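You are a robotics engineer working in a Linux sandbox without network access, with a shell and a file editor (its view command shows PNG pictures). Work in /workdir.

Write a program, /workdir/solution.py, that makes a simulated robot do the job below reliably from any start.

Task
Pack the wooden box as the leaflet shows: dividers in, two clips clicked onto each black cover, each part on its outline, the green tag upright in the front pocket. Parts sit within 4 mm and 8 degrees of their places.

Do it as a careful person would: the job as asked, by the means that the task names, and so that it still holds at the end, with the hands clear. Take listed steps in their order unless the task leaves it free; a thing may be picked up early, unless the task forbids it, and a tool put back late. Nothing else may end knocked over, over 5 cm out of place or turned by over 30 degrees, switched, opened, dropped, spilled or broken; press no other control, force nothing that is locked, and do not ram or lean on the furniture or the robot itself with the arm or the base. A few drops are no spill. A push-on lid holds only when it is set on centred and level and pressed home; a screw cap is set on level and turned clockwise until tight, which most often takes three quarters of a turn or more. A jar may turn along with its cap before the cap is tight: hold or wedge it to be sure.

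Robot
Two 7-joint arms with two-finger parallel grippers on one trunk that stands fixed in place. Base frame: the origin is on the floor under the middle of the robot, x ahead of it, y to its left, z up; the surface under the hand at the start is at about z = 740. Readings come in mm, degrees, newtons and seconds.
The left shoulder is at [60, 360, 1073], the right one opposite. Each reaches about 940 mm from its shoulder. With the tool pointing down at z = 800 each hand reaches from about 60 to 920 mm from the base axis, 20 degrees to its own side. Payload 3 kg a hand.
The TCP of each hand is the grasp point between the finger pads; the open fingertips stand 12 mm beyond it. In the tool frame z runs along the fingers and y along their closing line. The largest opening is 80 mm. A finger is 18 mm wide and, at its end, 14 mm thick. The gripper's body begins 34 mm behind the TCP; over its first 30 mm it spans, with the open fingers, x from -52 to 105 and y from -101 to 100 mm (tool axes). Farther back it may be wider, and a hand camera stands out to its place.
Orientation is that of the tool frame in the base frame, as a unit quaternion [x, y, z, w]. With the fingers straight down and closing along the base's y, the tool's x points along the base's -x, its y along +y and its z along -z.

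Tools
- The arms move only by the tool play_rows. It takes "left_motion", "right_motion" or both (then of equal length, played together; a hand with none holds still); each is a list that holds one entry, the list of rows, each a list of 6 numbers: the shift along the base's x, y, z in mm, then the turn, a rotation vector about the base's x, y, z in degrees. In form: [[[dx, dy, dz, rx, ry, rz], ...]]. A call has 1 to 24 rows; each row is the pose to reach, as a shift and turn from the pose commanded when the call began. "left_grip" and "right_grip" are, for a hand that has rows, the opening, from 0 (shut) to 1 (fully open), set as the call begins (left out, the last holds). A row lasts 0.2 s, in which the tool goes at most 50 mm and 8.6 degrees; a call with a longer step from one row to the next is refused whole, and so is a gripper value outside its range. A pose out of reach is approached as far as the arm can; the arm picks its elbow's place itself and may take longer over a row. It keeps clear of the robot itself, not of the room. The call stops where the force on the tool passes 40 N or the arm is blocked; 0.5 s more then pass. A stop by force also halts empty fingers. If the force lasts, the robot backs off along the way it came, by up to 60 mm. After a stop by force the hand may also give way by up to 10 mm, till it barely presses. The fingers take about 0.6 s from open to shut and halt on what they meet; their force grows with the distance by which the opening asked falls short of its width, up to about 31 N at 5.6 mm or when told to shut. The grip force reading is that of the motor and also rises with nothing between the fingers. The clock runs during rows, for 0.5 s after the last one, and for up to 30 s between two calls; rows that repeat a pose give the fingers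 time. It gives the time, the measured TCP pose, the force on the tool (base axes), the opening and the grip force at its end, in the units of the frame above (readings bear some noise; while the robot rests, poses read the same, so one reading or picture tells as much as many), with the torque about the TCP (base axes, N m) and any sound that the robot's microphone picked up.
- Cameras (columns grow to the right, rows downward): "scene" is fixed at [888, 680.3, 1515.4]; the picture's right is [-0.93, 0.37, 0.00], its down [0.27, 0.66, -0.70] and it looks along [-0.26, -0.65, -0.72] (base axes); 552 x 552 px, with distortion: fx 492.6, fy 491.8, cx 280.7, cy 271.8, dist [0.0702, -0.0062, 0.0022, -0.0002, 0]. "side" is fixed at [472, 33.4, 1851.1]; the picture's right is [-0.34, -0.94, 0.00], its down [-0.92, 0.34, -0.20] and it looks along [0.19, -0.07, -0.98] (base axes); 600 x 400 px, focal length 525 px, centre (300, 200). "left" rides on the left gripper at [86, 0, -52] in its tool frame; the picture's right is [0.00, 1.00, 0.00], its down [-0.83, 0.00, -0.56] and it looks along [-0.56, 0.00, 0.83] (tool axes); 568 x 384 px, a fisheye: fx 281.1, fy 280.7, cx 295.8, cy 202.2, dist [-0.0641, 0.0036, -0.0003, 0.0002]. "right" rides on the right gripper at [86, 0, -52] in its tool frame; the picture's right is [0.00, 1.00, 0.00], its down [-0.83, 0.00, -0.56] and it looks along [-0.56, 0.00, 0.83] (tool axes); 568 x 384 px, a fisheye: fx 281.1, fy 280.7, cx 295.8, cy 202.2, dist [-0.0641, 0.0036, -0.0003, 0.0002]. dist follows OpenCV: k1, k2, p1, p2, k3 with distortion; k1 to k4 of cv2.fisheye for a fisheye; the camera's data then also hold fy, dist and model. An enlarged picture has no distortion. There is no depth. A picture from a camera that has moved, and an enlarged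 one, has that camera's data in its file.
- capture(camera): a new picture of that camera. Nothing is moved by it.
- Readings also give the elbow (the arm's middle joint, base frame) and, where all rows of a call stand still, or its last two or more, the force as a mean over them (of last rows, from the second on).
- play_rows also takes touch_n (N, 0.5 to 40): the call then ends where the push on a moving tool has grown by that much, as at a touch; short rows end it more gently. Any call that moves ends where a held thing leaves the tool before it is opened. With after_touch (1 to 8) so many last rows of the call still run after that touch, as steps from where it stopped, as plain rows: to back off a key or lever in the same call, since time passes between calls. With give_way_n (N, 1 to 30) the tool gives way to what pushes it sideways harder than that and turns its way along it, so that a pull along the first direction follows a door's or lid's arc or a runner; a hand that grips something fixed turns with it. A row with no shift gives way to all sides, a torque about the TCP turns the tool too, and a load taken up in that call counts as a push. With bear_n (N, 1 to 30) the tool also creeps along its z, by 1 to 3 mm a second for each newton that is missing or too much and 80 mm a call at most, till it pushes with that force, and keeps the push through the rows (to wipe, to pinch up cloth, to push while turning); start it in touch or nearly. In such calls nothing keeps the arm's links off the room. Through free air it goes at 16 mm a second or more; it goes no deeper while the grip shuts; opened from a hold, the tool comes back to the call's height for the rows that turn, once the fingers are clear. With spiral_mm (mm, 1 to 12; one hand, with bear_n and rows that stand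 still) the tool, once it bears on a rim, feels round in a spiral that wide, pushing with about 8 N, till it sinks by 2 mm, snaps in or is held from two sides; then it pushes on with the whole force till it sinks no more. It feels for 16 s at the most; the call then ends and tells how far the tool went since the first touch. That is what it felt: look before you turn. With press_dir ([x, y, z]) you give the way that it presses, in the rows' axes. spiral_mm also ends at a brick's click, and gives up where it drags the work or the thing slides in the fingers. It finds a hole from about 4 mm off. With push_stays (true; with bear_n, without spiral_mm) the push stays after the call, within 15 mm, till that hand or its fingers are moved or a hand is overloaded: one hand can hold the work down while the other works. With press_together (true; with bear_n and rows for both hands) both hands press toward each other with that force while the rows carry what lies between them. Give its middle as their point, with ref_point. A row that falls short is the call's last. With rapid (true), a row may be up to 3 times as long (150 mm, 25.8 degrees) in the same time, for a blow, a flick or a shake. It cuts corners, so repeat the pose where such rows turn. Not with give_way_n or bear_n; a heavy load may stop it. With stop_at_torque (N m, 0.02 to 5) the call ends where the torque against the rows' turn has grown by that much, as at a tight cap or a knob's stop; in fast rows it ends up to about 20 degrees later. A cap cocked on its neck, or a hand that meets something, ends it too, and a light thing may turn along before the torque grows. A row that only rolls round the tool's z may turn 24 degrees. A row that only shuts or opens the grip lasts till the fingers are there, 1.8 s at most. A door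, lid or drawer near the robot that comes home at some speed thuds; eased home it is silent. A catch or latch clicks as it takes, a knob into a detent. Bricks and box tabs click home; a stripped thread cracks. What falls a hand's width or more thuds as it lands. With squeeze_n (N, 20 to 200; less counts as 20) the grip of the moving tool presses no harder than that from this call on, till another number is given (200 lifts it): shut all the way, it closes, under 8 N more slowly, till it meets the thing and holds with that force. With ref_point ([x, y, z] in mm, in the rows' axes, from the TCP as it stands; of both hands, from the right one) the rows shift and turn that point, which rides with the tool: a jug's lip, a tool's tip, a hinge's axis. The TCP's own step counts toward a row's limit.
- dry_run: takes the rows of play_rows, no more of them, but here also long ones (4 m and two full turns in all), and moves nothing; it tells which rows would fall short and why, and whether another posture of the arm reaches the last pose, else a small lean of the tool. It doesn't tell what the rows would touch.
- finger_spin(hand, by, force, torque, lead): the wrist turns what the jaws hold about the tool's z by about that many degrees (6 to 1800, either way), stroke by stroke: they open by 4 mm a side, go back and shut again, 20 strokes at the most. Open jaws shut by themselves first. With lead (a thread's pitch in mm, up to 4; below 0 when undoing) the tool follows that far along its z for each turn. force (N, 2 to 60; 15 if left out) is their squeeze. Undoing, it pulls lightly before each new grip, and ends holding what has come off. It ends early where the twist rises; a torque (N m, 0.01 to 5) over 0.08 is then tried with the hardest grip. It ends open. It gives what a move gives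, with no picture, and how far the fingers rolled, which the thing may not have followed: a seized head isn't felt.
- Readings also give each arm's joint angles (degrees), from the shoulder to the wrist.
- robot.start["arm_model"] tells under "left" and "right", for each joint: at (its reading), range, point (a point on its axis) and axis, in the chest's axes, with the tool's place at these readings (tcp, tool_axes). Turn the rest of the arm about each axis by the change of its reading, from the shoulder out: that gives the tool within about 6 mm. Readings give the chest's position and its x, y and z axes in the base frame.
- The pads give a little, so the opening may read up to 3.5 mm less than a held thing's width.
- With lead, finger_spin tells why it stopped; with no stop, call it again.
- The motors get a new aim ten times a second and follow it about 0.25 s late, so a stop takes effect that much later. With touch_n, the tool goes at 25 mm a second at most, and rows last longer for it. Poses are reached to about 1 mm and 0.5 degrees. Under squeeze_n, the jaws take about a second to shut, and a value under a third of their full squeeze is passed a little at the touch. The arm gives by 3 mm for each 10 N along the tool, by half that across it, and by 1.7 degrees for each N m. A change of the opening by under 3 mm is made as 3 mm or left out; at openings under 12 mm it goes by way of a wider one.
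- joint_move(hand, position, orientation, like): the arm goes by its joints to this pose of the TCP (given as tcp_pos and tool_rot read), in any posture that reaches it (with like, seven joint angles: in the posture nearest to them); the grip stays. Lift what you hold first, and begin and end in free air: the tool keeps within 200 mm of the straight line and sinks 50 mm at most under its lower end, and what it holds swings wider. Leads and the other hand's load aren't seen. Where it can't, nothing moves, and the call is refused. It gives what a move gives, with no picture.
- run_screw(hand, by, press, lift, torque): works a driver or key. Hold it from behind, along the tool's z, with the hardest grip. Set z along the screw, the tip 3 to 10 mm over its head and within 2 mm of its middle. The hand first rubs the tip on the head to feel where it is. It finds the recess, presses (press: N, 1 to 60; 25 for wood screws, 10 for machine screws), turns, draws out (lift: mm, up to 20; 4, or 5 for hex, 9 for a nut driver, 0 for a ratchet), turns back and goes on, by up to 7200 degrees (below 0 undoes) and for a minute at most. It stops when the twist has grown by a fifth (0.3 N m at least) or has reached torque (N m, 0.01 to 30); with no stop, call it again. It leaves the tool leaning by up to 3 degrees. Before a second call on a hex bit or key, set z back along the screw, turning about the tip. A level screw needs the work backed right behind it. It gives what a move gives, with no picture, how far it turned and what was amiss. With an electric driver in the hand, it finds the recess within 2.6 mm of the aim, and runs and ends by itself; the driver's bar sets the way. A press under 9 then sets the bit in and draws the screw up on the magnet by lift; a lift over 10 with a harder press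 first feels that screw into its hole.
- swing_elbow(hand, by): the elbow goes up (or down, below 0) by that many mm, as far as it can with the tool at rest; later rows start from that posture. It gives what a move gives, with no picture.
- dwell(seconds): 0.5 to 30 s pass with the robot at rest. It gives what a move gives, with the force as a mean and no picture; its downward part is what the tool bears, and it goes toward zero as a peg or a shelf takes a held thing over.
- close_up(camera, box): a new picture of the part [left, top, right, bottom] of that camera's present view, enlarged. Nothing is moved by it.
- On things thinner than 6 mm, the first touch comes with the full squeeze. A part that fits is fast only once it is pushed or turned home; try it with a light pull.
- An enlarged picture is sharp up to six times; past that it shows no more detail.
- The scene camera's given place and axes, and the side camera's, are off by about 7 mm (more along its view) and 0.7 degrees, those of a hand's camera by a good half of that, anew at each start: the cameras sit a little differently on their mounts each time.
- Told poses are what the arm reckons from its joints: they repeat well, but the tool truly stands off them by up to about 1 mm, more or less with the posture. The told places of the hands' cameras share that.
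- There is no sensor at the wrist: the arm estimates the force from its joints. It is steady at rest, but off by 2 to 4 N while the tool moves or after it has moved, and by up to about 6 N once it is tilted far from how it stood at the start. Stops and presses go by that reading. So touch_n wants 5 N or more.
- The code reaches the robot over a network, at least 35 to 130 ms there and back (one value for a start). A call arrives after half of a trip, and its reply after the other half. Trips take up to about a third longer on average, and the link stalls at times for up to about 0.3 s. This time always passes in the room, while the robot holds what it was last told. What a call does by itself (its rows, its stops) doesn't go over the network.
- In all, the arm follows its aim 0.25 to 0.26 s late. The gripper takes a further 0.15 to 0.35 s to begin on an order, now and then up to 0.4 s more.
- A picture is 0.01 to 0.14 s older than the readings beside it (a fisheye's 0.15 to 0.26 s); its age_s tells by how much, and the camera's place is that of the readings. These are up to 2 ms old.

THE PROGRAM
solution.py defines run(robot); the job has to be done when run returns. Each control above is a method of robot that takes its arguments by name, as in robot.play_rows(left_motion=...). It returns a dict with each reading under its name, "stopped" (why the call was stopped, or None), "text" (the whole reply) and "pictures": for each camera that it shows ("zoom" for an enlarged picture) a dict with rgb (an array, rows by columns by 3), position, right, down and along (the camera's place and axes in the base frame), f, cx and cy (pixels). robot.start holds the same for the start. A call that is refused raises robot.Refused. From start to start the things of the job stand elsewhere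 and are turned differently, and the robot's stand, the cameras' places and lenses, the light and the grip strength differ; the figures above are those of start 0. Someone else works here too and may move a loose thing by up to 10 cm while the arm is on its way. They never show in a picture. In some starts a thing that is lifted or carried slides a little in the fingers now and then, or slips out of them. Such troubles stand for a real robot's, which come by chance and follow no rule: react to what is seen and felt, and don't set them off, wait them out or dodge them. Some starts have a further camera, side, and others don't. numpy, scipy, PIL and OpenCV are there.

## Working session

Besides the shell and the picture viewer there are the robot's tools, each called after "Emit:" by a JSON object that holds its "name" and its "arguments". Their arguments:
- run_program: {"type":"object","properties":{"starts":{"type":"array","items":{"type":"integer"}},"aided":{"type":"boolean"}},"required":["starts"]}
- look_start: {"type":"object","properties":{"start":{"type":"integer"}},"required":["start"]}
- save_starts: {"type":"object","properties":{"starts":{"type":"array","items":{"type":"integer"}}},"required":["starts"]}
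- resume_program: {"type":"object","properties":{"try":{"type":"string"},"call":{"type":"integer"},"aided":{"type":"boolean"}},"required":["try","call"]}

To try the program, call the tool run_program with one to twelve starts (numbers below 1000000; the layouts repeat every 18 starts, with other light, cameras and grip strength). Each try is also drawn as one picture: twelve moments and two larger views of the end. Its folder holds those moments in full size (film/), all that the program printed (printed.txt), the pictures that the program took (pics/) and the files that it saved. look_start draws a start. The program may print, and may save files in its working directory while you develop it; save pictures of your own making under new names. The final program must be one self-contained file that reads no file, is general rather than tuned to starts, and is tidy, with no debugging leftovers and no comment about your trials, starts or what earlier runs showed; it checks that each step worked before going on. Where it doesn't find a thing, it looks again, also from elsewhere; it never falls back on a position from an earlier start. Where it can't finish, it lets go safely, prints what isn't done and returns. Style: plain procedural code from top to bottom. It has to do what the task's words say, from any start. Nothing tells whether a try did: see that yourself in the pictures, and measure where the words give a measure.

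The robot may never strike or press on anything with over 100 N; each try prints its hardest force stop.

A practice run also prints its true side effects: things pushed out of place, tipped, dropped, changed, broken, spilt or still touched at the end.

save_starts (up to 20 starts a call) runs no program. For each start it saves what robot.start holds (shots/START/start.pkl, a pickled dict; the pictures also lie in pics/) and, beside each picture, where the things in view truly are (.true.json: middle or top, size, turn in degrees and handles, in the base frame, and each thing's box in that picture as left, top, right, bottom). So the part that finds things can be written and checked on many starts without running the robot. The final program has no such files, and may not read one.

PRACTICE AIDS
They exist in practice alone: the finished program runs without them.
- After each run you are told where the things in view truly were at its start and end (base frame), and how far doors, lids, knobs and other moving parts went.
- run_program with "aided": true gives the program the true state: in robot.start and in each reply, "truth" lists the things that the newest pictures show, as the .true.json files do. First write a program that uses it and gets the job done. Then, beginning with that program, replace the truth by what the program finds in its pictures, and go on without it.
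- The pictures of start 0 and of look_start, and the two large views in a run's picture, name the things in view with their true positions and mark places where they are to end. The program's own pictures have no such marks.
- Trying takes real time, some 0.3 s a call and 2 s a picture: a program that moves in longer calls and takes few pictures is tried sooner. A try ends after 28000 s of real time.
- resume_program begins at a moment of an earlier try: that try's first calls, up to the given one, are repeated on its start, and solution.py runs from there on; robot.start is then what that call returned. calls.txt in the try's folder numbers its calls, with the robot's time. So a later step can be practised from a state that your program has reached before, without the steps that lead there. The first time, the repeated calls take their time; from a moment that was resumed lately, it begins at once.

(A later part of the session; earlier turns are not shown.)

```bash
cd /workdir; cat src/00_head.py src/05_pose.py src/10_arm.py
```

```text
"""Packs the trim set into the wooden box in the order of the leaflet. Lengths in mm, angles in degrees."""
import contextlib
import functools
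import itertools

import cv2
import numpy as np
from scipy import ndimage
from scipy.optimize import least_squares
from scipy.spatial.distance import cdist
from scipy.spatial.transform import Rotation

SIDE = {"left": 1, "right": -1}
OTHER = {"left": "right", "right": "left"}
ARM_LENGTH = 719.0
DOWN = np.diag([-1.0, 1.0, -1.0])
TABLE = 740.0
WORK_LOW, WORK_HIGH = (290.0, -760.0), (1000.0, 680.0)
MEETING = (520.0, 0.0, 950.0)
TOTE = 76.0
LEAFLET_SLOPE = 1.25
MAP_LOW, MAP_HIGH, MAP_PITCH = (200.0, -850.0), (1150.0, 850.0), 3.0

# The box in its own frame: the origin is the middle of its floor and the pocket is toward -y.
FLOOR = 10.0
RIM = 48.0
BOX_INNER = (141.0, 108.0)
BOX_SEAM = (146.0, 113.0)
BOX_OUTER = (152.0, 119.0)
COLUMN = {"cover": -96.0, "cup": 0.0, "bezel": 96.0}
ROWS = (-55.0, 55.0)
CROSS_SLOTS = (-48.0, 48.0)
POCKET = (85.0, -122.5, 10.0)

# The things in their own frames: the origin is the middle of the foot.
SIZE = {kind: np.array(size, float) for kind, size in dict(
    long=(290, 4, 46), short=(224, 4, 46), tag=(60, 4, 64),
    cover=(42, 96, 15), bezel=(44, 96, 17), cup=(44, 96, 30), clip=(20, 20, 24)).items()}
COUNT = dict(long=1, short=2, tag=1, cover=2, bezel=2, cup=2, clip=4)
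DIVIDERS = ("long", "short")
PLATES = DIVIDERS + ("tag",)
NOTCHES = dict(long=[(-48, 24, 43), (48, 24, 43)], short=[(0, 3, 22)])
PRINT = ((-19, 0, 36), (19, 0, 56))

# The convex pieces of the other things, each spanned by level rings: half width, half length, corner radius, height.
PIECES = dict(
    cover=[[(20.6, 47.3, 8.5, 0), (21, 47.9, 8.1, 14)]],
    bezel=[[(21.6, 47.2, 2, 0), (21.6, 47.2, 2, 17)]],
    cup=[[(14, 39.5, 7, 0), (17, 43.5, 10, 3.5), (22.1, 47.7, 14, 25.5), (22.1, 47.7, 14, 30)]],
    clip=[[(r, r, r, z) for r, z in piece] for piece in (((7.6, 0), (8, 6)), ((9.8, 5), (9.8, 6.4)), ((5, 5), (5.9, 11), (5.9, 19.5), (2.8, 24)))])

# The ways in which things come to rest, as turns from upright about their own x and y.
UPRIGHT, FLAT, UPTURNED, TAG_SIDE, CUP_SIDE, CLIP_SIDE = (0, 0), (90, 0), (0, 180), (0, 90), (0, 84), (0, 105)
RESTS = dict(long=[FLAT], short=[FLAT], tag=[FLAT, TAG_SIDE], cover=[], bezel=[], cup=[CUP_SIDE, UPTURNED], clip=[CLIP_SIDE, UPTURNED])

# The ranges of brightness, warmth and rosiness, against the table, that each material shows.
BROWN = ((-2.0, 1.0), (0.25, 0.9), (0.068, 0.2))
MATERIAL = dict(long=BROWN, short=BROWN, tag=((-2.0, 1.0), (-0.4, 0.5), (-1.5, -0.1)), cover=((-9.0, -0.5), (-0.15, 0.18), (-0.1, 0.3)),
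                cup=((-1.6, 1.0), (-0.16, -0.015), (0.015, 0.08)), bezel=((-1.2, 2.0), (-0.13, 0.08), (0.014, 0.08)),
                clip=((-1.4, 2.0), (-0.03, 0.19), (0.013, 0.08)))

RACK_FOOT = 6.0
RACK_BARS, RACK_BAR_TOP = (-73.5, 73.5), 14.5
SOCKETS = (-24.0, 24.0)
SOCKET_FLOOR, SOCKET_TOP = 8.9, 13.0

# The leaflet's steps: what goes where in the box, and its turn there.
STEPS = ([("long", (0, 0, 0), 0)] + [("short", (x, 0, 0), 90) for x in CROSS_SLOTS]
         + [("cover", (COLUMN["cover"], y, 0), 0) for y in ROWS]
         + [("clip", (COLUMN["cover"], y + socket, SOCKET_FLOOR), 0) for y in ROWS for socket in SOCKETS]
         + [(kind, (COLUMN[kind], y, 0), 0) for kind in ("cup", "bezel") for y in ROWS] + [("tag", POCKET, 0)])

RETRIES = ((0, 0), (0, 0), (1.3, 0), (-1.3, 0), (0, 1.3), (0, -1.3))
MARK = 50.0
ANY, DARK, LIGHT, LINE = 0, 1, -1, 2

S = {}


class Stuck(Exception):
    """The job can't go on."""


class Lost(Exception):
    """The carried thing has left the fingers."""


# ------------------------------------------------------------------ poses

def framed(p, axes):
    pose = np.eye(4)
    pose[:3, :3], pose[:3, 3] = axes, p
    return pose


def pose_at(p, yaw=0.0):
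    return framed(p, Rotation.from_euler("z", yaw, degrees=True).as_matrix())


def tool_at(p, yaw, pitch=0.0, roll=0.0):
    """The tool pointing down, its camera behind it as seen along `yaw`, leaning ahead by `pitch`."""
    return pose_at(p, yaw) @ nudge([0, 0, 0, roll, -pitch, 0]) @ framed([0, 0, 0], DOWN)


def nudge(change):
    """The pose for a shift and a rotation vector."""
    return framed(change[:3], Rotation.from_rotvec(change[3:], degrees=True).as_matrix())


def change_of(start, end):
    """The shift and rotation vector, in the base's axes, from one pose to another."""
    return np.r_[end[:3, 3] - start[:3, 3], Rotation.from_matrix(end[:3, :3] @ start[:3, :3].T).as_rotvec(degrees=True)]


def shifted(pose, by):
    return framed(pose[:3, 3] + by, pose[:3, :3])


def raised(pose, by):
    return shifted(pose, [0, 0, by])


def placed(pose, points):
    return np.asarray(points, float) @ pose[:3, :3].T + pose[:3, 3]


def within(pose, points):
    return (np.asarray(points, float) - pose[:3, 3]) @ pose[:3, :3]


def yaw_of(pose):
    return np.degrees(np.arctan2(pose[1, 0], pose[0, 0]))


def tilt_of(pose):
    return np.degrees(np.arccos(np.clip(pose[2, 2], -1, 1)))


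def wrap(angle, period=360.0):
    return (angle + period / 2) % period - period / 2


def seat_of(step):
    """Where a step's thing belongs, in the box's frame."""
    return pose_at(*STEPS[step][1:])


def packed(*kinds):
    return [thing for thing in S["things"] if thing["step"] is not None and thing["kind"] in kinds]


def steps_left():
    return [step for step in range(len(STEPS)) if all(thing["step"] != step for thing in S["things"])]


def lying(rest):
    return nudge([0, 0, 0, *rest, 0])


def middle_of(kind, pose):
    return placed(pose, [0, 0, SIZE[kind][2] / 2])


def resting(kind, rest):
    """The pose of a thing that rests in this way on the level 0, with its middle over the origin."""
    pose = raised(lying(rest), -placed(lying(rest), np.vstack(pieces_of(kind)))[:, 2].min())
    return shifted(pose, middle_of(kind, pose) * [-1, -1, 0])


def level_frame(kind, pose):
    """A level frame at a thing's middle, turned as its length lies."""
    if kind in PLATES:
        axis = 0 if abs(pose[2, 0]) < 0.7 else 2
    else:
        axis = 2 if kind == "clip" and 30 < tilt_of(pose) < 150 else 1
    return pose_at(middle_of(kind, pose), np.degrees(np.arctan2(pose[1, axis], pose[0, axis])) - 90 * (axis == 1))


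def lattice(low, high, gap=4.0):
    axes = [np.linspace(a, b, int(np.ceil(abs(b - a) / gap)) + 1) for a, b in zip(low, high)]
    return np.stack(np.meshgrid(*axes), -1).reshape(-1, 3)


def corners_of(kind):
    x, y, z = SIZE[kind] / [2, 2, 1]
    return np.array([(a, b, c) for a in (-x, x) for b in (-y, y) for c in (0, z)])


# ------------------------------------------------------------------ moving the arms

def tool_pose(hand):
    return framed(S["read"][hand + "_tcp_pos"], Rotation.from_quat(S["read"][hand + "_tool_rot"]).as_matrix())


def width(hand):
    return S["read"][hand + "_width"]


def push(hand):
    return S["read"][hand + "_contact_force"][2]


def holding(hand, way):
    return max(1, way["span"] - 4 - way["slack"]) < width(hand) < way["span"] + 3.5 + way["slack"]


def load_of(hand):
    """What this hand carries, if anything: the thing, the way it is gripped and its pose in the tool's frame."""
    return S["load"] if S["load"] and S["load"]["hand"] == hand else None


def bearing(hand, p):
    """The direction of p as seen from the hand's shoulder."""
    d = np.asarray(p)[:2] - S["shoulder"][hand][:2]
    return np.degrees(np.arctan2(d[1], d[0]))


def nearer_hand(p):
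    return min(SIDE, key=lambda hand: np.linalg.norm(S["shoulder"][hand] - p))


def easy_yaw(hand, p):
    """The yaw that puts the last joint in the middle of its range."""
    return bearing(hand, p) - SIDE[hand] * 50


def angles(hand, pose):
    """Yaw, pitch and roll of a tool pose; the yaw is the whole turn that the wrist would take."""
    z, w = Rotation.from_matrix(pose[:3, :3] @ DOWN).as_quat()[2:]
    yaw, middle = np.degrees(2 * np.arctan2(z, w)), easy_yaw(hand, pose[:3, 3])
    roll, pitch = change_of(framed([0, 0, 0], DOWN), pose_at([0, 0, 0], -yaw) @ pose)[3:5]
    return np.array([middle + wrap(yaw - middle), -pitch, roll])


def reach_left(hand, pose):
    """How far the arm could still stretch at this tool pose."""
    d = S["shoulder"][hand] - placed(pose, [0, 0, -207])
    height = d @ pose[:3, 2]
    return ARM_LENGTH - np.hypot(np.linalg.norm(d - height * pose[:3, 2]) - 88, height)


def in_reach(hand, pose):
    """The pose, drawn back toward the shoulder if the arm is too short for it."""
    back = -pose_at([0, 0, 0], bearing(hand, pose[:3, 3]))[:3, 0]
    for _ in range(200):
        if reach_left(hand, pose) < 3:
            pose = shifted(pose, 2 * back)
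    return pose


def between(hand, start, end, step):
    """Tool poses along the straight way from one pose to another, easing in and out."""
    a, b = np.r_[start[:3, 3], angles(hand, start)], np.r_[end[:3, 3], angles(hand, end)]
    count = int(max(1, np.ceil(np.linalg.norm((b - a)[:3]) / step), np.ceil(np.linalg.norm((b - a)[3:]) / 7)))
    shares = np.arange(1, count + 1) / count
    if count >= 4:
        shares = np.r_[(0.4 + np.arange(count) * (count - 0.8) / (count - 1)) / count, 1.0]
    return [tool_at(q[:3], *q[3:]) for q in a + np.outer(shares, b - a)]


def play(hand, poses, **options):
    """Play tool poses as rows; False if the arm was stopped or fell short."""
    for first in range(0, len(poses), 24):
        part = poses[first:first + 24]
        rows = np.round([change_of(S["aim"][hand], pose) for pose in part], 3).tolist()
        S["read"] = S["robot"].play_rows(**{hand + "_motion": [rows]}, **options)
        S["heard"] += S["read"].get("heard", "")
        stopped = S["read"]["stopped"] or "out of reach" in S["read"]["text"]
        S["aim"][hand] = tool_pose(hand) if stopped else part[-1]
        if stopped:
            note("stop", hand, S["read"]["stopped"], tool_pose(hand)[:3, 3], "for", part[-1][:3, 3], S["read"][hand + "_joint angles"])
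        if load_of(hand) and not holding(hand, S["load"]["way"]):
            raise Lost
        if stopped:
            return False
    return True


def move(hand, pose, step=35.0, rest=0, **options):
    """Go straight to a pose, `step` mm a row at the most, then hold still for `rest` rows."""
    return play(hand, between(hand, S["aim"][hand], pose, step) + [pose] * rest, **options)


def set_grip(hand, opening):
    play(hand, [S["aim"][hand]] * 2, **{hand + "_grip": opening / 80})


def trimmed(hand, pose):
    """The pose to command so that the tool, which lags its aim a little, comes to `pose`."""
    lag = change_of(tool_pose(hand), S["aim"][hand])
    return framed(pose[:3, 3] + lag[:3], nudge(lag)[:3, :3] @ pose[:3, :3])


def settle(hand, pose):
    """Bring the measured tool pose onto a nearby pose."""
    for _ in range(3):
        miss = change_of(tool_pose(hand), pose)
        if np.abs(miss[:3]).max() > 0.2 or np.abs(miss[3:]).max() > 0.2:
            move(hand, trimmed(hand, pose), step=8, rest=1)


def lower(hand, pose, step=2.0):
    """Go down to a pose slowly and stop at a touch; gives how far above it the tool ended."""
    goal = trimmed(hand, pose)
    if not move(hand, goal, step=step, touch_n=8):
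        move(hand, goal, step=1.0, touch_n=8)
    return tool_pose(hand)[2, 3] - pose[2, 3]
```

```bash
cd /workdir; cat src/20_see.py src/30_fit.py
```

```text
# ------------------------------------------------------------------ pictures

def told_camera(picture):
    u, _, v = np.linalg.svd(np.array([picture["right"], picture["down"], picture["along"]]).T)
    return framed(picture["position"], u @ v)


def view_of(hand, picture):
    """A picture with the pose of the tool that took it and the blocks (fingers, body) in its way."""
    axes = told_camera(picture)[:3, :3] @ S["told mount"][hand][:3, :3].T
    half = width(hand) / 2
    blocks = [((-28, -105, -80), (28, 105, -33))]
    for side in (-1, 1):
        for depth, near, far, low, high in ((10, 0, 16, -8, 13), (11, 3, 28, -24, -6), (13, 9, 45, -36, -18)):
            ys = sorted([side * (half + near), side * (half + far)])
            blocks.append(((-depth, ys[0], low), (depth, ys[1], high)))
    return dict(picture, hand=hand, tool=framed(tool_pose(hand)[:3, 3], axes), blocks=blocks, colour=picture["rgb"].astype(np.float32))


def look(hand, at=None, span=None):
    """Take a picture; with `at` and `span`, enlarged to that many mm round that point."""
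    if at is None:
        return view_of(hand, S["robot"].capture(camera=hand)["pictures"][hand])
    whole = view_of(hand, S["lens"][hand])
    whole["tool"] = tool_pose(hand)
    rows, columns = whole["rgb"].shape[:2]
    half = np.clip(whole["f"] * span / 2 / np.linalg.norm(eye(whole) - at), 40, rows / 2 - 2)
    middle = np.clip(project(whole, at), half + 1, np.array([columns, rows]) - half - 1)
    box = [int(v) for v in (*(middle - half), *(middle + half))]
    return view_of(hand, S["robot"].close_up(camera=hand, box=box)["pictures"]["zoom"])


def camera(view):
    return view["tool"] @ S["mount"][view["hand"]]


def eye(view):
    return camera(view)[:3, 3]


def project(view, points):
    q = within(camera(view), points)
    if view.get("model") == "fisheye":
        radius = np.hypot(q[..., 0], q[..., 1]) + 1e-9
        angle = np.arctan2(radius, q[..., 2])
        scale = angle * np.polyval([*view["dist"][::-1], 1], angle ** 2) / radius
    else:
        scale = 1 / np.maximum(q[..., 2], 1e-3)
    return q[..., :2] * scale[..., None] * [view["f"], view.get("fy", view["f"])] + [view["cx"], view["cy"]]


def blocked(start, points, low, high):
    """Whether the sight lines from `start` to the points pass through the block low..high."""
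    along = points - start
    along = np.where(np.abs(along) < 1e-9, 1e-9, along)
    a, b = (np.asarray(low) - start) / along, (np.asarray(high) - start) / along
    enter, leave = np.minimum(a, b).max(-1), np.maximum(a, b).min(-1)
    return (enter < leave) & (enter < 1) & (leave > 0)


def cell_of(points):
    """A number for the compartment, wall or outside that points of the box's frame lie over."""
    x, y = points[..., 0], points[..., 1]
    inner = (np.abs(x) < BOX_INNER[0] - 1) & (np.abs(y) < BOX_INNER[1] - 1)
    outer = (np.abs(x) < BOX_OUTER[0] + 1) & (np.abs(y) < BOX_OUTER[1] + 1)
    cell = 0
    for divider in packed(*DIVIDERS):
        cell = 3 * cell + np.digitize(within(seat_of(divider["step"]), points)[..., 1], [-3, 3])
    return np.where(inner, cell, np.where(outer, -1, -2))


def sees(view, points):
    """Which points are in the picture and not behind the hand or the walls of the box."""
    rows, columns = view["rgb"].shape[:2]
    u = project(view, points)
    seen = (u > 4).all(-1) & (u < [columns - 5, rows - 5]).all(-1)
    q = within(camera(view), points)
    seen &= q[..., 2] > 0.5 * np.linalg.norm(q, axis=-1)
    start, ends = within(view["tool"], eye(view)), within(view["tool"], points[seen])
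    clear = ~np.any([blocked(start, ends, low, high) for low, high in view["blocks"]], axis=0)
    if S["box"] is not None:
        start, ends = within(S["box"], eye(view)), within(S["box"], points[seen])
        share = np.clip((RIM - 3 - ends[:, 2]) / (start[2] - ends[:, 2]), 0, 1)
        clear &= cell_of(ends) == cell_of(ends + (start - ends) * share[:, None])
    seen[seen] = clear
    return seen


def sample(image, pixels):
    flat = pixels.reshape(len(pixels), -1, 2).astype(np.float32)
    values = cv2.remap(image, flat, None, cv2.INTER_LINEAR, borderMode=cv2.BORDER_REPLICATE)
    return values.reshape(pixels.shape[:-1] + image.shape[2:])


def grid(low, high, pitch):
    """Ground points from low to high; rows run along y and columns along x."""
    return np.stack(np.meshgrid(np.arange(low[0], high[0], pitch), np.arange(low[1], high[1], pitch)), -1)


def from_above(view, ground, z):
    """The picture laid on the level z, and how sharp it is there (0 where it shows nothing)."""
    points = np.dstack([ground, np.full(ground.shape[:2], z)])
    rays = eye(view) - points
    sharp = rays[..., 2] / np.linalg.norm(rays, axis=-1) ** 2 * 250
    coarse = sees(view, points[::3, ::3]).astype(np.uint8)
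    seen = cv2.erode(coarse, np.ones((3, 3))).repeat(3, 0).repeat(3, 1)[:len(points), :points.shape[1]]
    return sample(view["colour"], project(view, points)), (seen * sharp ** 2).astype(np.float32)


# ------------------------------------------------------------------ edge models of the things
# An edge sample is a row of: point, direction (outside on its right) and how it looks.

def strokes(corners, looks, gap=4.0):
    corners = np.asarray(corners, float)
    steps = np.diff(corners, axis=0)
    lengths = np.linalg.norm(steps, axis=1) + 1e-9
    marks = np.r_[0, np.cumsum(lengths)]
    count = max(1, round(marks[-1] / gap))
    at = (np.arange(count) + 0.5) * marks[-1] / count
    k = np.searchsorted(marks, at) - 1
    along = steps[k] / lengths[k, None]
    return np.c_[corners[k] + along * (at - marks[k])[:, None], along, np.full(count, looks)]


def ring(half_x, half_y, radius, z, looks, middle=(0, 0), gap=4.0):
    """Samples along a level rectangle with round corners."""
    corners = [(middle[0] + sx * (half_x - radius) + radius * np.cos(a),
                middle[1] + sy * (half_y - radius) + radius * np.sin(a), z)
               for k, (sx, sy) in enumerate(((1, 1), (-1, 1), (-1, -1), (1, -1)))
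               for a in np.linspace(k, k + 1, 10) * np.pi / 2]
    return strokes(corners + corners[:1], looks, gap)


def facing(edges, seen_from):
    """For each sample of a ring, the tangent of the angle by which its wall faces the eye."""
    to_eye = seen_from - edges[:, :3]
    return (to_eye[:, 0] * edges[:, 4] - to_eye[:, 1] * edges[:, 3]) / np.abs(to_eye[:, 2])


def plate_edges(kind, seen_from, carried):
    """Both edges of a standing plate's top and its outline; the lower part only while it is carried."""
    x, y, z = SIZE[kind] / [2, 2, 1]
    rows = [ring(x, y, 0, z, ANY, gap=x / 18)]
    for end in (-1, 1):
        for face in (-1, 1):
            if (seen_from[0] * end > x) != (seen_from[1] * face > y):
                rows.append(strokes([(end * x, face * y, 2 if carried else z - 30), (end * x, face * y, z - 2)], ANY, 1.2))
        rows.append(strokes([(end * x, -1.0, z), (end * x, 1.0, z)], ANY, 0.5))
    if carried:
        foot = ring(x, y, 0, 0, ANY, gap=x / 18)
        rows.append(foot[facing(foot, seen_from) > 0.1])
    return np.vstack(rows)


def clip_edges(seen_from):
    flange, foot = ring(9.8, 9.8, 9.8, 6.0, LIGHT, gap=1.6), ring(8, 8, 8, 0.4, ANY, gap=1.6)
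    flange[facing(flange, seen_from) > 0.7, 6] = ANY
    ray = seen_from - flange[:, :3]
    passing = [np.linalg.norm((flange[:, :3] + ray * ((z - 6) / ray[:, 2:]))[:, :2], axis=1) for z in (9, 13, 17, 21)]
    rows = [flange[np.min(passing, axis=0) > 7], foot[facing(foot, seen_from) > 0.75], ring(3, 3, 3, 24, LIGHT, gap=1.6)]
    if np.hypot(*seen_from[:2]) > 0.5 * seen_from[2]:
        across = np.array([-seen_from[1], seen_from[0], 0]) / np.hypot(*seen_from[:2]) * 5.9
        rows += [strokes([side * across + [0, 0, 14], side * across + [0, 0, 20]], ANY, 1.2) for side in (-1, 1)]
    return np.vstack(rows)


def socket_edges(y, gap):
    return np.vstack([ring(r, r, r, SOCKET_TOP, looks, (0, y), gap) for r, looks in ((9.4, DARK), (11.7, LIGHT))])


def cover_edges(seen_from, clips):
    top, foot = ring(21, 47.9, 8.1, 13.7, DARK, gap=2.5), ring(20.6, 47.3, 8.5, 1.8, DARK, gap=2.5)
    rows = [top[facing(top, seen_from) <= 0], foot[facing(foot, seen_from) > 0], ring(18.7, 45.6, 7, 14.2, DARK, gap=4)]
    for y in SOCKETS:
        socket = np.array([0, y, SOCKET_FLOOR])
        filled = any(np.linalg.norm(clip - socket) < 15 for clip in clips)
        rows.append(clip_edges(seen_from - socket) + [*socket, 0, 0, 0, 0] if filled else socket_edges(y, 2.5))
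    return np.vstack(rows)


@functools.cache
def pieces_of(kind):
    """Points on the skin of each convex piece of a thing."""
    if kind in PLATES:
        return [lattice(corners_of(kind)[0], corners_of(kind)[-1], 8)]
    return [np.vstack([ring(*level, ANY, gap=2)[:, :3] for level in piece]) for piece in PIECES[kind]]


def outline_edges(kind, seen_from):
    """The outline of a thing from any side, with the notches of a divider."""
    axes = Rotation.align_vectors([seen_from], [[0, 0, 1]])[0].as_matrix()

    def flat(points):
        rays = (points - seen_from) @ axes
        return (-np.linalg.norm(seen_from) * rays[:, :2] / rays[:, 2:]).astype(np.float32)

    hulls = [piece[cv2.convexHull(flat(piece), returnPoints=False)[:, 0]] for piece in pieces_of(kind)]
    rows = []
    for hull in hulls:
        edges = strokes(np.vstack([hull, hull[:1]]), ANY, SIZE[kind].max() ** 0.5 / 3.5)
        others = [flat(other) for other in hulls if other is not hull]
        rows.append(edges[[all(cv2.pointPolygonTest(other, spot, True) < -0.3 for other in others) for spot in flat(edges[:, :3]).tolist()]])
    if abs(seen_from[1]) > np.hypot(seen_from[0], seen_from[2]):
        for x, low, high in NOTCHES.get(kind, []):
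            side = 2.5 * np.sign(seen_from[1])
            rows += [strokes([(x + side, 0, low), (x + side, 0, high)], ANY, 2), strokes([(x - side, 0, high), (x - side, 0, low)], ANY, 2)]
    return np.vstack(rows)


def edges_of(kind, pose, seen_from):
    """The edges, in its own frame, that a thing at this pose shows to an eye at `seen_from`."""
    seen_from = within(pose, seen_from)
    if kind == "box":
        rows = [ring(*BOX_SEAM, 0, RIM, LINE, gap=8), ring(*BOX_INNER, 0, RIM, ANY, gap=12), ring(*BOX_OUTER, 0, RIM, ANY, gap=12)]
        for divider in packed(*DIVIDERS):
            x, y, z = SIZE[divider["kind"]] / [2, 2, 1] - [8, 0, 0]
            rows += [strokes(placed(seat_of(divider["step"]), [(-x, side, z), (x, side, z)]), ANY, 6) for side in (-y, y)]
        return np.vstack(rows + [ring(22.3, 47.3, 4, 0, LINE, STEPS[step][1], 6) for step in steps_left() if STEPS[step][0] in COLUMN])
    if kind == "cover":
        return cover_edges(seen_from, [within(pose, clip["pose"][:3, 3]) for clip in packed("clip")])
    if kind == "socket":
        return socket_edges(0, 1.2)
    if kind == "cup":
        return np.vstack([ring(22.1, 48, 13, 30, ANY, gap=3), ring(18.2, 44.1, 9.5, 30, DARK, gap=3)])
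    if kind == "bezel":
        return np.vstack([ring(21.6, 47.2, 0, 17, ANY, gap=3)] + [ring(14.3, 17.7, 0, 17, ANY, (0, y), 3) for y in (-21, 21)])
    return clip_edges(seen_from) if kind == "clip" else plate_edges(kind, seen_from, S["load"] is not None)


# ------------------------------------------------------------------ fitting the models to pictures

def edge_strengths(view, pixels, across, looks, unit, steps):
    """Edge strength at half units along the normal through each pixel, `steps` to either side."""
    along = across[:, ::-1] * [1, -1]
    offsets = np.arange(-steps - 8, steps + 9) / 2
    spots = (pixels[:, None, None] + unit[:, None, None, None] * (
        across[:, None, None] * offsets[:, None, None] + along[:, None, None] * np.arange(-2, 3)[:, None]))
    colour = sample(view["colour"], spots).mean(2)
    level = ndimage.uniform_filter1d(colour.mean(2), 33, axis=1, mode="wrap") + 15
    slope = ndimage.gaussian_filter1d(colour, 1.8, axis=1, order=1) * 4.5
    dip = ndimage.gaussian_filter1d(colour.mean(2), 2.4, axis=1, order=2) * 17
    looks = looks[:, None]
    strength = np.select([looks == ANY, looks == LINE], [np.sqrt((slope ** 2).mean(2)), dip], slope.mean(2) * looks)
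    return np.maximum(strength / level, 0)[:, 8:-8]


def align(kind, pose, views, spread, frame=None, mount_spread=np.zeros(6), search=True):
    """Move a pose by about `spread` (mm and degrees in `frame`) till the model lies on the pictures.

    With `mount_spread` the camera's seat on the hand is fitted too. Gives the pose, the share of the
    visible edges that were found and the share of the model that was visible."""
    frame = pose if frame is None else frame
    hand, spread = views[0]["hand"], np.r_[spread, mount_spread]
    mount, scales, back = S["mount"][hand], np.diag(spread)[spread > 0], np.linalg.inv(frame) @ pose

    def moved(x):
        S["mount"][hand] = mount @ nudge((x @ scales)[6:])
        return frame @ nudge((x @ scales)[:6]) @ back

    x, dice = np.zeros(len(scales)), np.random.default_rng(0).normal(size=(2000, len(scales)))
    for wide in (True, False, False, False)[0 if search else 1:]:
        slopes, strengths, total = [], [], 0
        for view in views:
            now = moved(x)
            edges = outline_edges(kind, within(now, eye(view))) if "marked" in view else edges_of(kind, now, eye(view))
            total += len(edges)
            edges = edges[sees(view, placed(now, edges[:, :3]))]
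            if len(edges) == 0:
                continue
            points = placed(now, edges[:, :3])
            pixels = project(view, points)
            along = project(view, placed(now, edges[:, :3] + 0.05 * edges[:, 3:6])) - pixels
            across = along[:, ::-1] * [-1, 1] / (np.linalg.norm(along, axis=1)[:, None] + 1e-9)
            unit = np.maximum(1, view["f"] / np.linalg.norm(points - eye(view), axis=1) / 2.5)
            steps = 90 if wide else 8
            strengths.append(edge_strengths(view, pixels, across, edges[:, 6], unit, steps))
            shifts = [project(view, placed(moved(x + 0.01 * e), edges[:, :3])) - pixels for e in np.eye(len(x))]
            slopes.append(np.einsum("kni,ni->nk", shifts, across) * 200 / unit[:, None])
        if sum(map(len, slopes)) < 8:
            return moved(0 * x), 0.0, 0.0
        slopes, strengths = np.vstack(slopes), np.vstack(strengths)
        scores, each = strengths / (strengths + 0.12), np.arange(len(slopes))
        if wide:
            typical, parents = np.median(np.linalg.norm(slopes, axis=1)), x[None]
            for share in (1, 0.3, 0.15, 0.07, 0.03):
                soft = ndimage.gaussian_filter1d(scores, max(0.5, share * typical / 10), axis=1)
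                trials = np.vstack([parents, parents[np.arange(len(dice)) % len(parents)] + share * dice])
                index = np.clip(np.rint(trials @ slopes.T).astype(int) + steps, 0, 2 * steps)
                ranks = np.argsort(0.002 * (trials ** 2).sum(1) - soft[each, index].mean(1))
                parents = trials[ranks[:int(2 + 60 * share)]]
            x = parents[0]
            continue
        middle = strengths[:, 1:-1]
        peaks = (middle >= strengths[:, :-2]) & (middle > strengths[:, 2:])
        k = np.argmax(peaks * scores[:, 1:-1] * np.exp(-(np.arange(1 - steps, steps) / 5) ** 2), axis=1) + 1
        a, b, c = strengths[each, k - 1], strengths[each, k], strengths[each, k + 1]
        found = peaks[each, k - 1] & (b > 0.03)
        offsets = k - steps + found * (a - c) / np.minimum(2 * (a - 2 * b + c), -1e-9)
        change = 0 * x
        for _ in range(6):
            miss = offsets - slopes @ change
            weights = found * scores[each, k] / (1 + (miss / 1.2) ** 2) * 0.3
            change = np.linalg.solve(slopes.T * weights @ slopes + np.eye(len(x)), slopes.T * weights @ offsets - x)
        x = x + change
    clear = np.clip((b - strengths.mean(1)) / 0.05, 0, 1) * (b > 0.7 * strengths.max(1))
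    return moved(x), np.mean(found * (np.abs(miss) < 2) * clear), len(slopes) / total
```

```bash
cd /workdir; cat src/40_find.py src/45_fallen.py
```

```text
# ------------------------------------------------------------------ finding things

def tints(view, colour):
    """Brightness, warmth (red over blue) and greenness of colours, as logarithms against the table."""
    c = np.log(colour + 6) - S["grey"][view["hand"]]
    return c.mean(-1), c[..., 0] - c[..., 2], c[..., 1] - c[..., 0]


def table_grey(views):
    """The colour that one camera gives the bare table."""
    ground, colours = grid((300, -600), (880, 600), 10), []
    for view in views:
        colour, sharp = from_above(view, ground, TABLE)
        colours.append(np.log(colour[sharp > 0.05] + 6))
    colours = np.vstack(colours)
    return np.median(colours[np.abs(colours[:, 0] - colours[:, 2]) < 0.35], axis=0)


def voted(views, ground, z, test):
    """For each spot on the level z, the share of the views that show a colour which passes the test."""
    passed, total = 0, 1e-4
    for view in views:
        colour, sharp = from_above(view, ground, z)
        passed = passed + sharp * test(*tints(view, cv2.blur(colour, (2, 2))))
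        total = total + sharp
    return passed / total


def edge_field(views, ground, z):
    """Edge directions on the level z as doubled angles, averaged over the views."""
    field, total = np.zeros(ground.shape, np.float32), 1e-4
    for view in views:
        colour, sharp = from_above(view, ground, z)
        colour = cv2.GaussianBlur(colour, (0, 0), 0.7)
        gx, gy = cv2.Sobel(colour, -1, 1, 0) / 4, cv2.Sobel(colour, -1, 0, 1) / 4
        xx, yy, xy = (gx * gx).mean(2), (gy * gy).mean(2), (gx * gy).mean(2)
        weight = sharp ** 1.5 / (xx + yy + (0.07 * (cv2.blur(colour.mean(2), (5, 5)) + 15)) ** 2)
        field += np.dstack([xx - yy, 2 * xy]) * weight[..., None]
        total = total + sharp ** 1.5
    return field / np.atleast_3d(total)


def matches(maps, ground, points, weights, yaws, count, apart):
    """The best (score, x, y, yaw) for points with weights(yaw) laid on the maps."""
    pitch = ground[0, 1, 0] - ground[0, 0, 0]
    half = int(np.linalg.norm(points, axis=1).max() / pitch) + 2
    best, best_yaw = np.full(ground.shape[:2], -9.0, np.float32), np.zeros(ground.shape[:2])
    for yaw in yaws:
        cells = np.rint(points @ pose_at([0, 0, 0], yaw)[:2, :2].T / pitch).astype(int) + half
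        kernel = np.zeros((2 * half + 1, 2 * half + 1, maps.shape[2]), np.float32)
        np.add.at(kernel, (cells[:, 1], cells[:, 0]), weights(yaw))
        score = sum(cv2.filter2D(maps[..., k], -1, kernel[..., k], borderType=cv2.BORDER_CONSTANT) for k in range(maps.shape[2]))
        best_yaw[score > best] = yaw
        best = np.maximum(best, score)
    found = []
    for _ in range(count):
        k = np.unravel_index(np.argmax(best), best.shape)
        found.append((best[k], *ground[k], best_yaw[k]))
        best[np.linalg.norm(ground - ground[k], axis=2) < apart] = -9
    return found


def rough_box(views, low, high):
    """Where a wood-coloured rim of the box's size stands."""
    ground = grid(low, high, 4.0)
    wood = voted(views, ground, TABLE + FLOOR + RIM, lambda light, warm, green: (warm > 0.28) & (light > -1.1))
    bands = [ring(BOX_OUTER[0] + out, BOX_OUTER[1] + out, 0, 0, ANY)[:, :2] for out in (-12, -5, 5, 12)]
    weights = np.concatenate([np.full(len(band), sign / len(band)) for band, sign in zip(bands, (0.5, 0.5, -0.5, -0.5))])
    _, x, y, yaw = matches(np.atleast_3d(wood).astype(np.float32), ground, np.vstack(bands), lambda yaw: weights[:, None],
                           np.arange(0, 180, 2.0), 1, 1)[0]
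    return pose_at([x, y, TABLE + FLOOR], yaw)


def calibrate(views):
    """Fit one hand camera's seat, and the box, to views of the empty box from different sides."""
    hand, start = views[0]["hand"], S["box"]
    seen = []
    for view in views:
        pose, _, _ = align("box", start, [view], [9, 9, 7, 0, 0, 2])
        pose, quality, _ = align("box", pose, [view], [2, 2, 2, 0.5, 0.5, 0.5])
        if quality > 0.7:
            seen.append((view, np.linalg.inv(camera(view)) @ pose))
    if len(seen) < 3:
        return False
    told, corners = S["mount"][hand], [(x, y, 0) for x in (-100, 100) for y in (-80, 80)]

    def misfit(x):
        box = start @ pose_at([x[0], x[1], 0], x[2])
        misses = [placed(view["tool"] @ told @ nudge(x[3:]) @ pose, corners) - placed(box, corners) for view, pose in seen]
        return np.r_[np.ravel(misses), x[3:6] / 10, x[6:] / 0.7]

    x = least_squares(misfit, np.zeros(9)).x
    S["mount"][hand], S["box"] = told @ nudge(x[3:]), start @ pose_at([x[0], x[1], 0], x[2])
    S["box"], quality, _ = align("box", S["box"], [view for view, _ in seen], [2, 2, 0, 0, 0, 0.3],
                                 mount_spread=[2, 2, 2, 0.3, 0.3, 0.3], search=False)
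    return quality > 0.7


def label_match(box, views):
    """How well the words on the box's floor read as they should with the box this way round."""
    total = 0.0
    for kind, x in COLUMN.items():
        word = cv2.putText(np.zeros((80, 300), np.uint8), kind.upper(), (5, 65), cv2.FONT_HERSHEY_SIMPLEX, 2, 255, 7)
        left, top, wide, high = cv2.boundingRect(word)
        half = 6.5 if kind == "cup" else 4.2
        for y in ROWS:
            ground = grid((x - 19, y - half), (x + 19, y + half), 0.5)[::-1]
            points = placed(box, np.dstack([ground, np.zeros(ground.shape[:2])]))
            ink = cv2.resize(word[top:top + high, left:left + wide], ground.shape[1::-1], interpolation=cv2.INTER_AREA)
            for view in views:
                if sees(view, points).all():
                    total -= np.corrcoef(ink.ravel(), sample(view["colour"], project(view, points)).mean(2).ravel())[0, 1]
    return total


def colours_at(views, pose, spots):
    """Brightness, warmth and greenness of those spots of a thing that the views show."""
    points = placed(pose, spots)
    rows = [np.array(tints(view, sample(view["colour"], project(view, points)[None])[0]))[:, sees(view, points)] for view in views]
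    return np.hstack(rows)


def coloured(kind, light, warm, green):
    """Whether a colour can belong to a thing of this kind."""
    if kind in PLATES:
        return (green > 0.2) & (warm > -0.4) if kind == "tag" else (warm > 0.2) & (green < -0.1)
    return (np.abs(warm + 0.02) < 0.17) & (np.abs(green) < 0.12)


def right_colour(kind, pose, views):
    """Whether a thing at this pose has the colour of its kind and stands out as it should."""
    x, y, z = SIZE[kind] / [2, 2, 1]
    if kind == "clip":
        spots = ring(1.5, 1.5, 1.5, z, ANY, gap=1.5)
    elif kind in PLATES:
        spots = strokes([(2 - x, 0, z - 1), (x - 2, 0, z - 1)], ANY)
    else:
        spots = ring(x - (5 if kind == "cover" else 2.5), y - 4, 9, z, ANY)
    own = colours_at(views, pose, spots[:, :3])
    around = colours_at(views, pose, ring(x + 9, y + 9, 9, z / 2, ANY)[:, :3])
    if own.shape[1] == 0 or around.shape[1] == 0:
        return False
    on_table = dict(cover=(-9, -0.95), cup=(-0.6, 0.35), bezel=(-0.6, 9), clip=(0.1, 9))
    in_box = dict(cover=(-9, -0.2), cup=(-0.3, 9), bezel=(0, 9), clip=(0.1, 9))
    low, high = (on_table if pose[2, 3] < TABLE + 5 else in_box).get(kind, (-9, 9))
    return coloured(kind, *np.median(own, axis=1)) and low < np.median(own[0]) - np.percentile(around[0], 60) < high


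def best_views(views, p, count):
    """The views that show the point p from nearest above."""
    near = [view for view in views if sees(view, np.array([p]))[0]]
    return sorted(near, key=lambda view: np.linalg.norm((eye(view) - p) * [1.5, 1.5, 1]))[:count]


def covers(pose, half, points):
    """Which ground points lie in the rectangle of half sizes `half` round a pose."""
    return (np.abs((points[..., :2] - pose[:2, 3]) @ pose_at([0, 0, 0], yaw_of(pose))[:2, :2]) < half[:2]).all(-1)


def find(kind, views, low, high, foot, others):
    """Upright things of a kind that stand at the height `foot` clear of `others`: poses, the best first."""
    edges = edges_of(kind, np.eye(4), [0, 0, 1e4])
    level = np.median(edges[:, 2])
    edges = edges[np.abs(edges[:, 2] - level) < 0.8]
    ground = grid(low, high, 1.5 if kind == "clip" else 2.0)
    taken = height_at(S["room"], ground) > 0
    for pose, half in others:
        taken |= covers(pose, half, ground)
    colour = voted(views, ground, foot + level - (8 if kind in PLATES else 0), lambda *tint: coloured(kind, *tint))
    maps = np.dstack([edge_field(views, ground, foot + level), cv2.dilate(colour, np.ones((3, 3)))]).astype(np.float32) * ~taken[..., None]
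    doubled = 2 * np.arctan2(edges[:, 4], edges[:, 3])
    beyond = np.array([(side * (SIZE[kind][0] / 2 + d), 0) for side in (-1, 1) for d in (10, 16, 22, 28) if kind in PLATES]).reshape(-1, 2)

    def weights(yaw):
        angles = doubled + np.radians(2 * yaw)
        return np.vstack([np.c_[-np.cos(angles), -np.sin(angles), np.ones(len(edges))] / len(edges), np.tile([0, 0, -0.05], (len(beyond), 1))])

    yaws = [0] if kind == "clip" else np.arange(0, 180, 1.5 if SIZE[kind][0] > 200 else 5.0)
    found = []
    for score, x, y, yaw in matches(maps, ground, np.vstack([edges[:, :2], beyond]), weights, yaws, 8, 18):
        near = best_views(views, [x, y, foot + level], 2)
        if score > 1.3 and near:
            spread = [8 if kind in PLATES else 2.5, 2.5, 0, 0, 0, 0 if kind == "clip" else 150 / SIZE[kind].max()]
            fits = [align(kind, pose_at([x, y, foot], yaw), [view], spread) for view in near]
            pose, quality, _ = max(fits, key=lambda fit: fit[1] * fit[2])
            if score + quality > 2 and right_colour(kind, pose, near):
                found.append((2 * score + quality, pose))
    return [pose for _, pose in sorted(found, key=lambda candidate: -candidate[0])]


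# ------------------------------------------------------------------ what stands in the way

def height_at(heights, points):
    cells = np.rint((points[..., :2] - MAP_LOW) / MAP_PITCH).astype(int)
    return heights[np.clip(cells[..., 1], 0, heights.shape[0] - 1), np.clip(cells[..., 0], 0, heights.shape[1] - 1)]


def map_room(views):
    """Heights over the table of the blue totes and of the leaflet, which leans away from the robot."""
    ground = grid(MAP_LOW, MAP_HIGH, MAP_PITCH)
    low, high = (ndimage.binary_opening(voted(views, ground, z, lambda light, warm, green: warm < -0.3) > 0.75, iterations=2)
                 for z in (TABLE, TABLE + TOTE))
    heights = TOTE * (ndimage.binary_dilation(low, iterations=5) & ndimage.binary_dilation(high))
    paper = voted(views, ground, TABLE, lambda light, warm, green: (green < -0.025) & (light > 0) & (warm < 0.22)) > 0.4
    labels, count = ndimage.label(ndimage.binary_opening(ndimage.binary_closing(paper, iterations=3), iterations=2))
    if count:
        sheet = labels == 1 + np.argmax(np.bincount(labels.ravel())[1:])
        hull = cv2.fillConvexPoly(np.zeros(sheet.shape, np.uint8), cv2.convexHull(cv2.findNonZero(sheet.astype(np.uint8))), 1)
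        depth = np.cumsum(np.maximum.accumulate(ndimage.binary_dilation(hull, iterations=2), axis=1), axis=1)
        heights = np.maximum(heights, depth * MAP_PITCH * LEAFLET_SLOPE)
    return heights


# ------------------------------------------------------------------ finding things that have fallen

def marked(kind, view):
    """A view with a fourth colour, which marks the material of this kind of thing. It is fitted by outlines."""
    light, warm, green = tints(view, cv2.GaussianBlur(view["colour"], (0, 0), 0.8 if "model" in view else 1.6))
    mark = MARK
    for value, (low, high), soft in zip((light, warm, -green - warm / 3), MATERIAL[kind], (0.3, 0.05, 0.02)):
        mark = mark * np.clip(0.5 + np.minimum(value - low, high - value) / soft, 0, 1)
    return dict(view, marked=view, colour=np.dstack([view["colour"], mark]).astype(np.float32))


def beside_outline(kind, pose, seen_from, gap):
    """Points `gap` mm inside and outside a thing's outline as seen from a place."""
    edges = outline_edges(kind, within(pose, seen_from))
    points = placed(pose, edges[:, :3])
    out = np.cross(edges[:, 3:6] @ pose[:3, :3].T, seen_from - points)
    out *= gap / (np.linalg.norm(out, axis=1)[:, None] + 1e-9)
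    return points - out, points + out


def agreement(kind, pose, views):
    """How well the outline of a thing at this pose parts its material from the rest, up to 1."""
    steps, total = [], 0
    for view in views:
        inner, outer = beside_outline(kind, pose, eye(view), 1.5)
        marks = sample(view["colour"], project(view, np.array([inner, outer])))[..., 3] / MARK
        steps += list((marks[0] - marks[1] / 2)[sees(view, outer)])
        total += len(outer)
    return sum(steps) / max(len(steps), 0.6 * total)


def rough_poses(kind, rest, views, ground, taken):
    """Scores and poses, at any height, for a thing that rests in this way, the best first."""
    start = resting(kind, rest)
    inner, outer = (beside_outline(kind, start, np.array([0, 0, 1e4]), gap)[side] for side, gap in enumerate((2, 4)))
    weights = np.r_[np.ones(len(inner)), -np.ones(len(outer)) / 2][:, None] / len(inner)
    step = 180 if kind == "clip" and rest != CLIP_SIDE else 500 / SIZE[kind].max()
    yaws, found = np.arange(0, 180 if rest in (UPRIGHT, UPTURNED) else 360, step), []
    for foot in TABLE + np.arange(0, 70, 8):
        laid = [from_above(view, ground, foot + np.median(inner[:, 2])) for view in views]
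        marks = sum(colour[..., 3] * sharp for colour, sharp in laid) / (sum(sharp for _, sharp in laid) + 1e-4) / MARK * ~taken
        for some in np.array_split(yaws, min(len(yaws), 6)):
            for score, x, y, yaw in matches(marks[..., None], ground, np.vstack([inner, outer])[:, :2], lambda yaw: weights, some, 3, 15):
                found.append((score, pose_at([x, y, foot], yaw) @ start))
    return sorted(found, key=lambda option: -option[0])


def fit_outline(kind, pose, views, spreads):
    """Fit a thing to marked views in stages, by its inner edges too if they show: how well it fits, up to 1, and its pose."""
    plain = [view["marked"] for view in views if kind not in PLATES and tilt_of(pose) < 45]
    for spread in spreads:
        pose, quality, shown = align(kind, pose, views + plain, spread, level_frame(kind, pose))
    return (quality * min(1, shown / 0.6) + agreement(kind, pose, views)) / 2 - 0.1 * (tilt_of(pose) > 140), pose


def fit_fallen(kind, rough, views, blocks):
    """Fit a thing as leaning in any way or, if that is nearly as good, as resting squarely on what is under it."""
    lean = min(14, 1600 / SIZE[kind].max())
    spread = np.array([4, 4, 6, *((14, lean) if kind in PLATES else (lean, 14)), lean / 2])
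    score, free = fit_outline(kind, rough, views, np.outer([1, 0.6, 0.25], spread))
    fits = [(score, raised(free, np.clip(-depth_in(kind, free, []), 0, 3)))]
    turned = pose_at([0, 0, 0], wrap(yaw_of(level_frame(kind, free)) - yaw_of(level_frame(kind, rough)), 180)) @ rough
    for level in (rough, shifted(turned, middle_of(kind, free) - middle_of(kind, turned))):
        points = placed(level, np.vstack(pieces_of(kind)))
        fall = height_over(points, [block for block in blocks if block[2] < points[:, 2].min() + 10], -2)
        if abs(fall) < 10:
            score, pose = fit_outline(kind, raised(level, -fall), views, np.outer([0.8, 0.25], spread * [1, 1, 0, 0, 0, 1]))
            fits.append((score + 0.06, pose))
    return max(fits, key=lambda fit: fit[0])


def find_anyhow(thing, views, low, high):
    """Where the views show a thing between two corners, however it lies: scores and poses, the best first."""
    kind, blocks = thing["kind"], obstacles(but=thing)
    views = [marked(kind, view) for view in views]
    ground = grid(low - SIZE[kind].max() / 2, high + SIZE[kind].max() / 2, 1.5 if kind == "clip" else 2.0)
    taken = height_at(S["room"], ground) > 0
    for other in S["things"]:
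        alike = MATERIAL[other["kind"]] == MATERIAL[kind] or {kind, other["kind"]} == {"cup", "bezel"}
        if other is not thing and (alike or (other["step"] is None and other["kind"] not in PLATES)):
            frame, half, _ = block_of(other["kind"], other["pose"])
            taken |= covers(frame, half + 2, ground)
    found = []
    for rest in [UPRIGHT] + RESTS[kind]:
        tried = []
        for score, pose in rough_poses(kind, rest, views, ground, taken):
            corners = placed(pose, corners_of(kind))
            if len(tried) == 10 or score < 0.2:
                break
            near = best_views(views, middle_of(kind, pose), 3)
            if near and -14 < depth_in(kind, pose, blocks) < 14 and all(np.abs(corners - other).max() > 10 for other in tried):
                tried.append(corners)
                found.append(right_way_up(kind, *fit_fallen(kind, pose, near, blocks), [view["marked"] for view in near]))
                note("anyhow", rest, score, middle_of(kind, pose), found[-1][0], middle_of(kind, found[-1][1]), tilt_of(found[-1][1]), depth_in(kind, found[-1][1], blocks))
    sunk = 14 if kind == "clip" else 7
    return sorted((option for option in found if -sunk < depth_in(kind, option[1], blocks) < 8), key=lambda option: -option[0])


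def patterned(kind, pose, views):
    """How much the colour changes from spot to spot where a plate has its print or its notches."""
    areas = [PRINT] if kind == "tag" else [((x - 5, 0, low), (x + 5, 0, high)) for x, low, high in NOTCHES[kind]]
    spots, steps = np.vstack([lattice(*area, 1.5) for area in areas]), [0.0]
    for view in views:
        points = np.array([placed(pose, spots + [aside, 0, 0]) for aside in (-1.5, 1.5)])
        colours = np.log(sample(view["colour"], project(view, points)) + 6)
        steps += list(np.abs(colours[0] - colours[1]).sum(1)[sees(view, points[0])])
    return np.mean(steps)


def right_way_up(kind, score, pose, views):
    """A plate's pose, turned over if its print or notches show at the other edge, and its score with the print counted in."""
    if kind not in PLATES or (kind in DIVIDERS and tilt_of(pose) < 45):
        return score, pose
    ways = [(patterned(kind, turned, views), turned) for turned in (pose, pose @ nudge([0, 0, SIZE[kind][2], 0, 180, 0]))]
    pattern, pose = max(ways, key=lambda way: way[0])
    note("way up", kind, score, tilt_of(pose), *[way[0] for way in ways])
    return score + 0.2 * (min(pattern, 1.2) - 1) * (kind == "tag"), pose
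```

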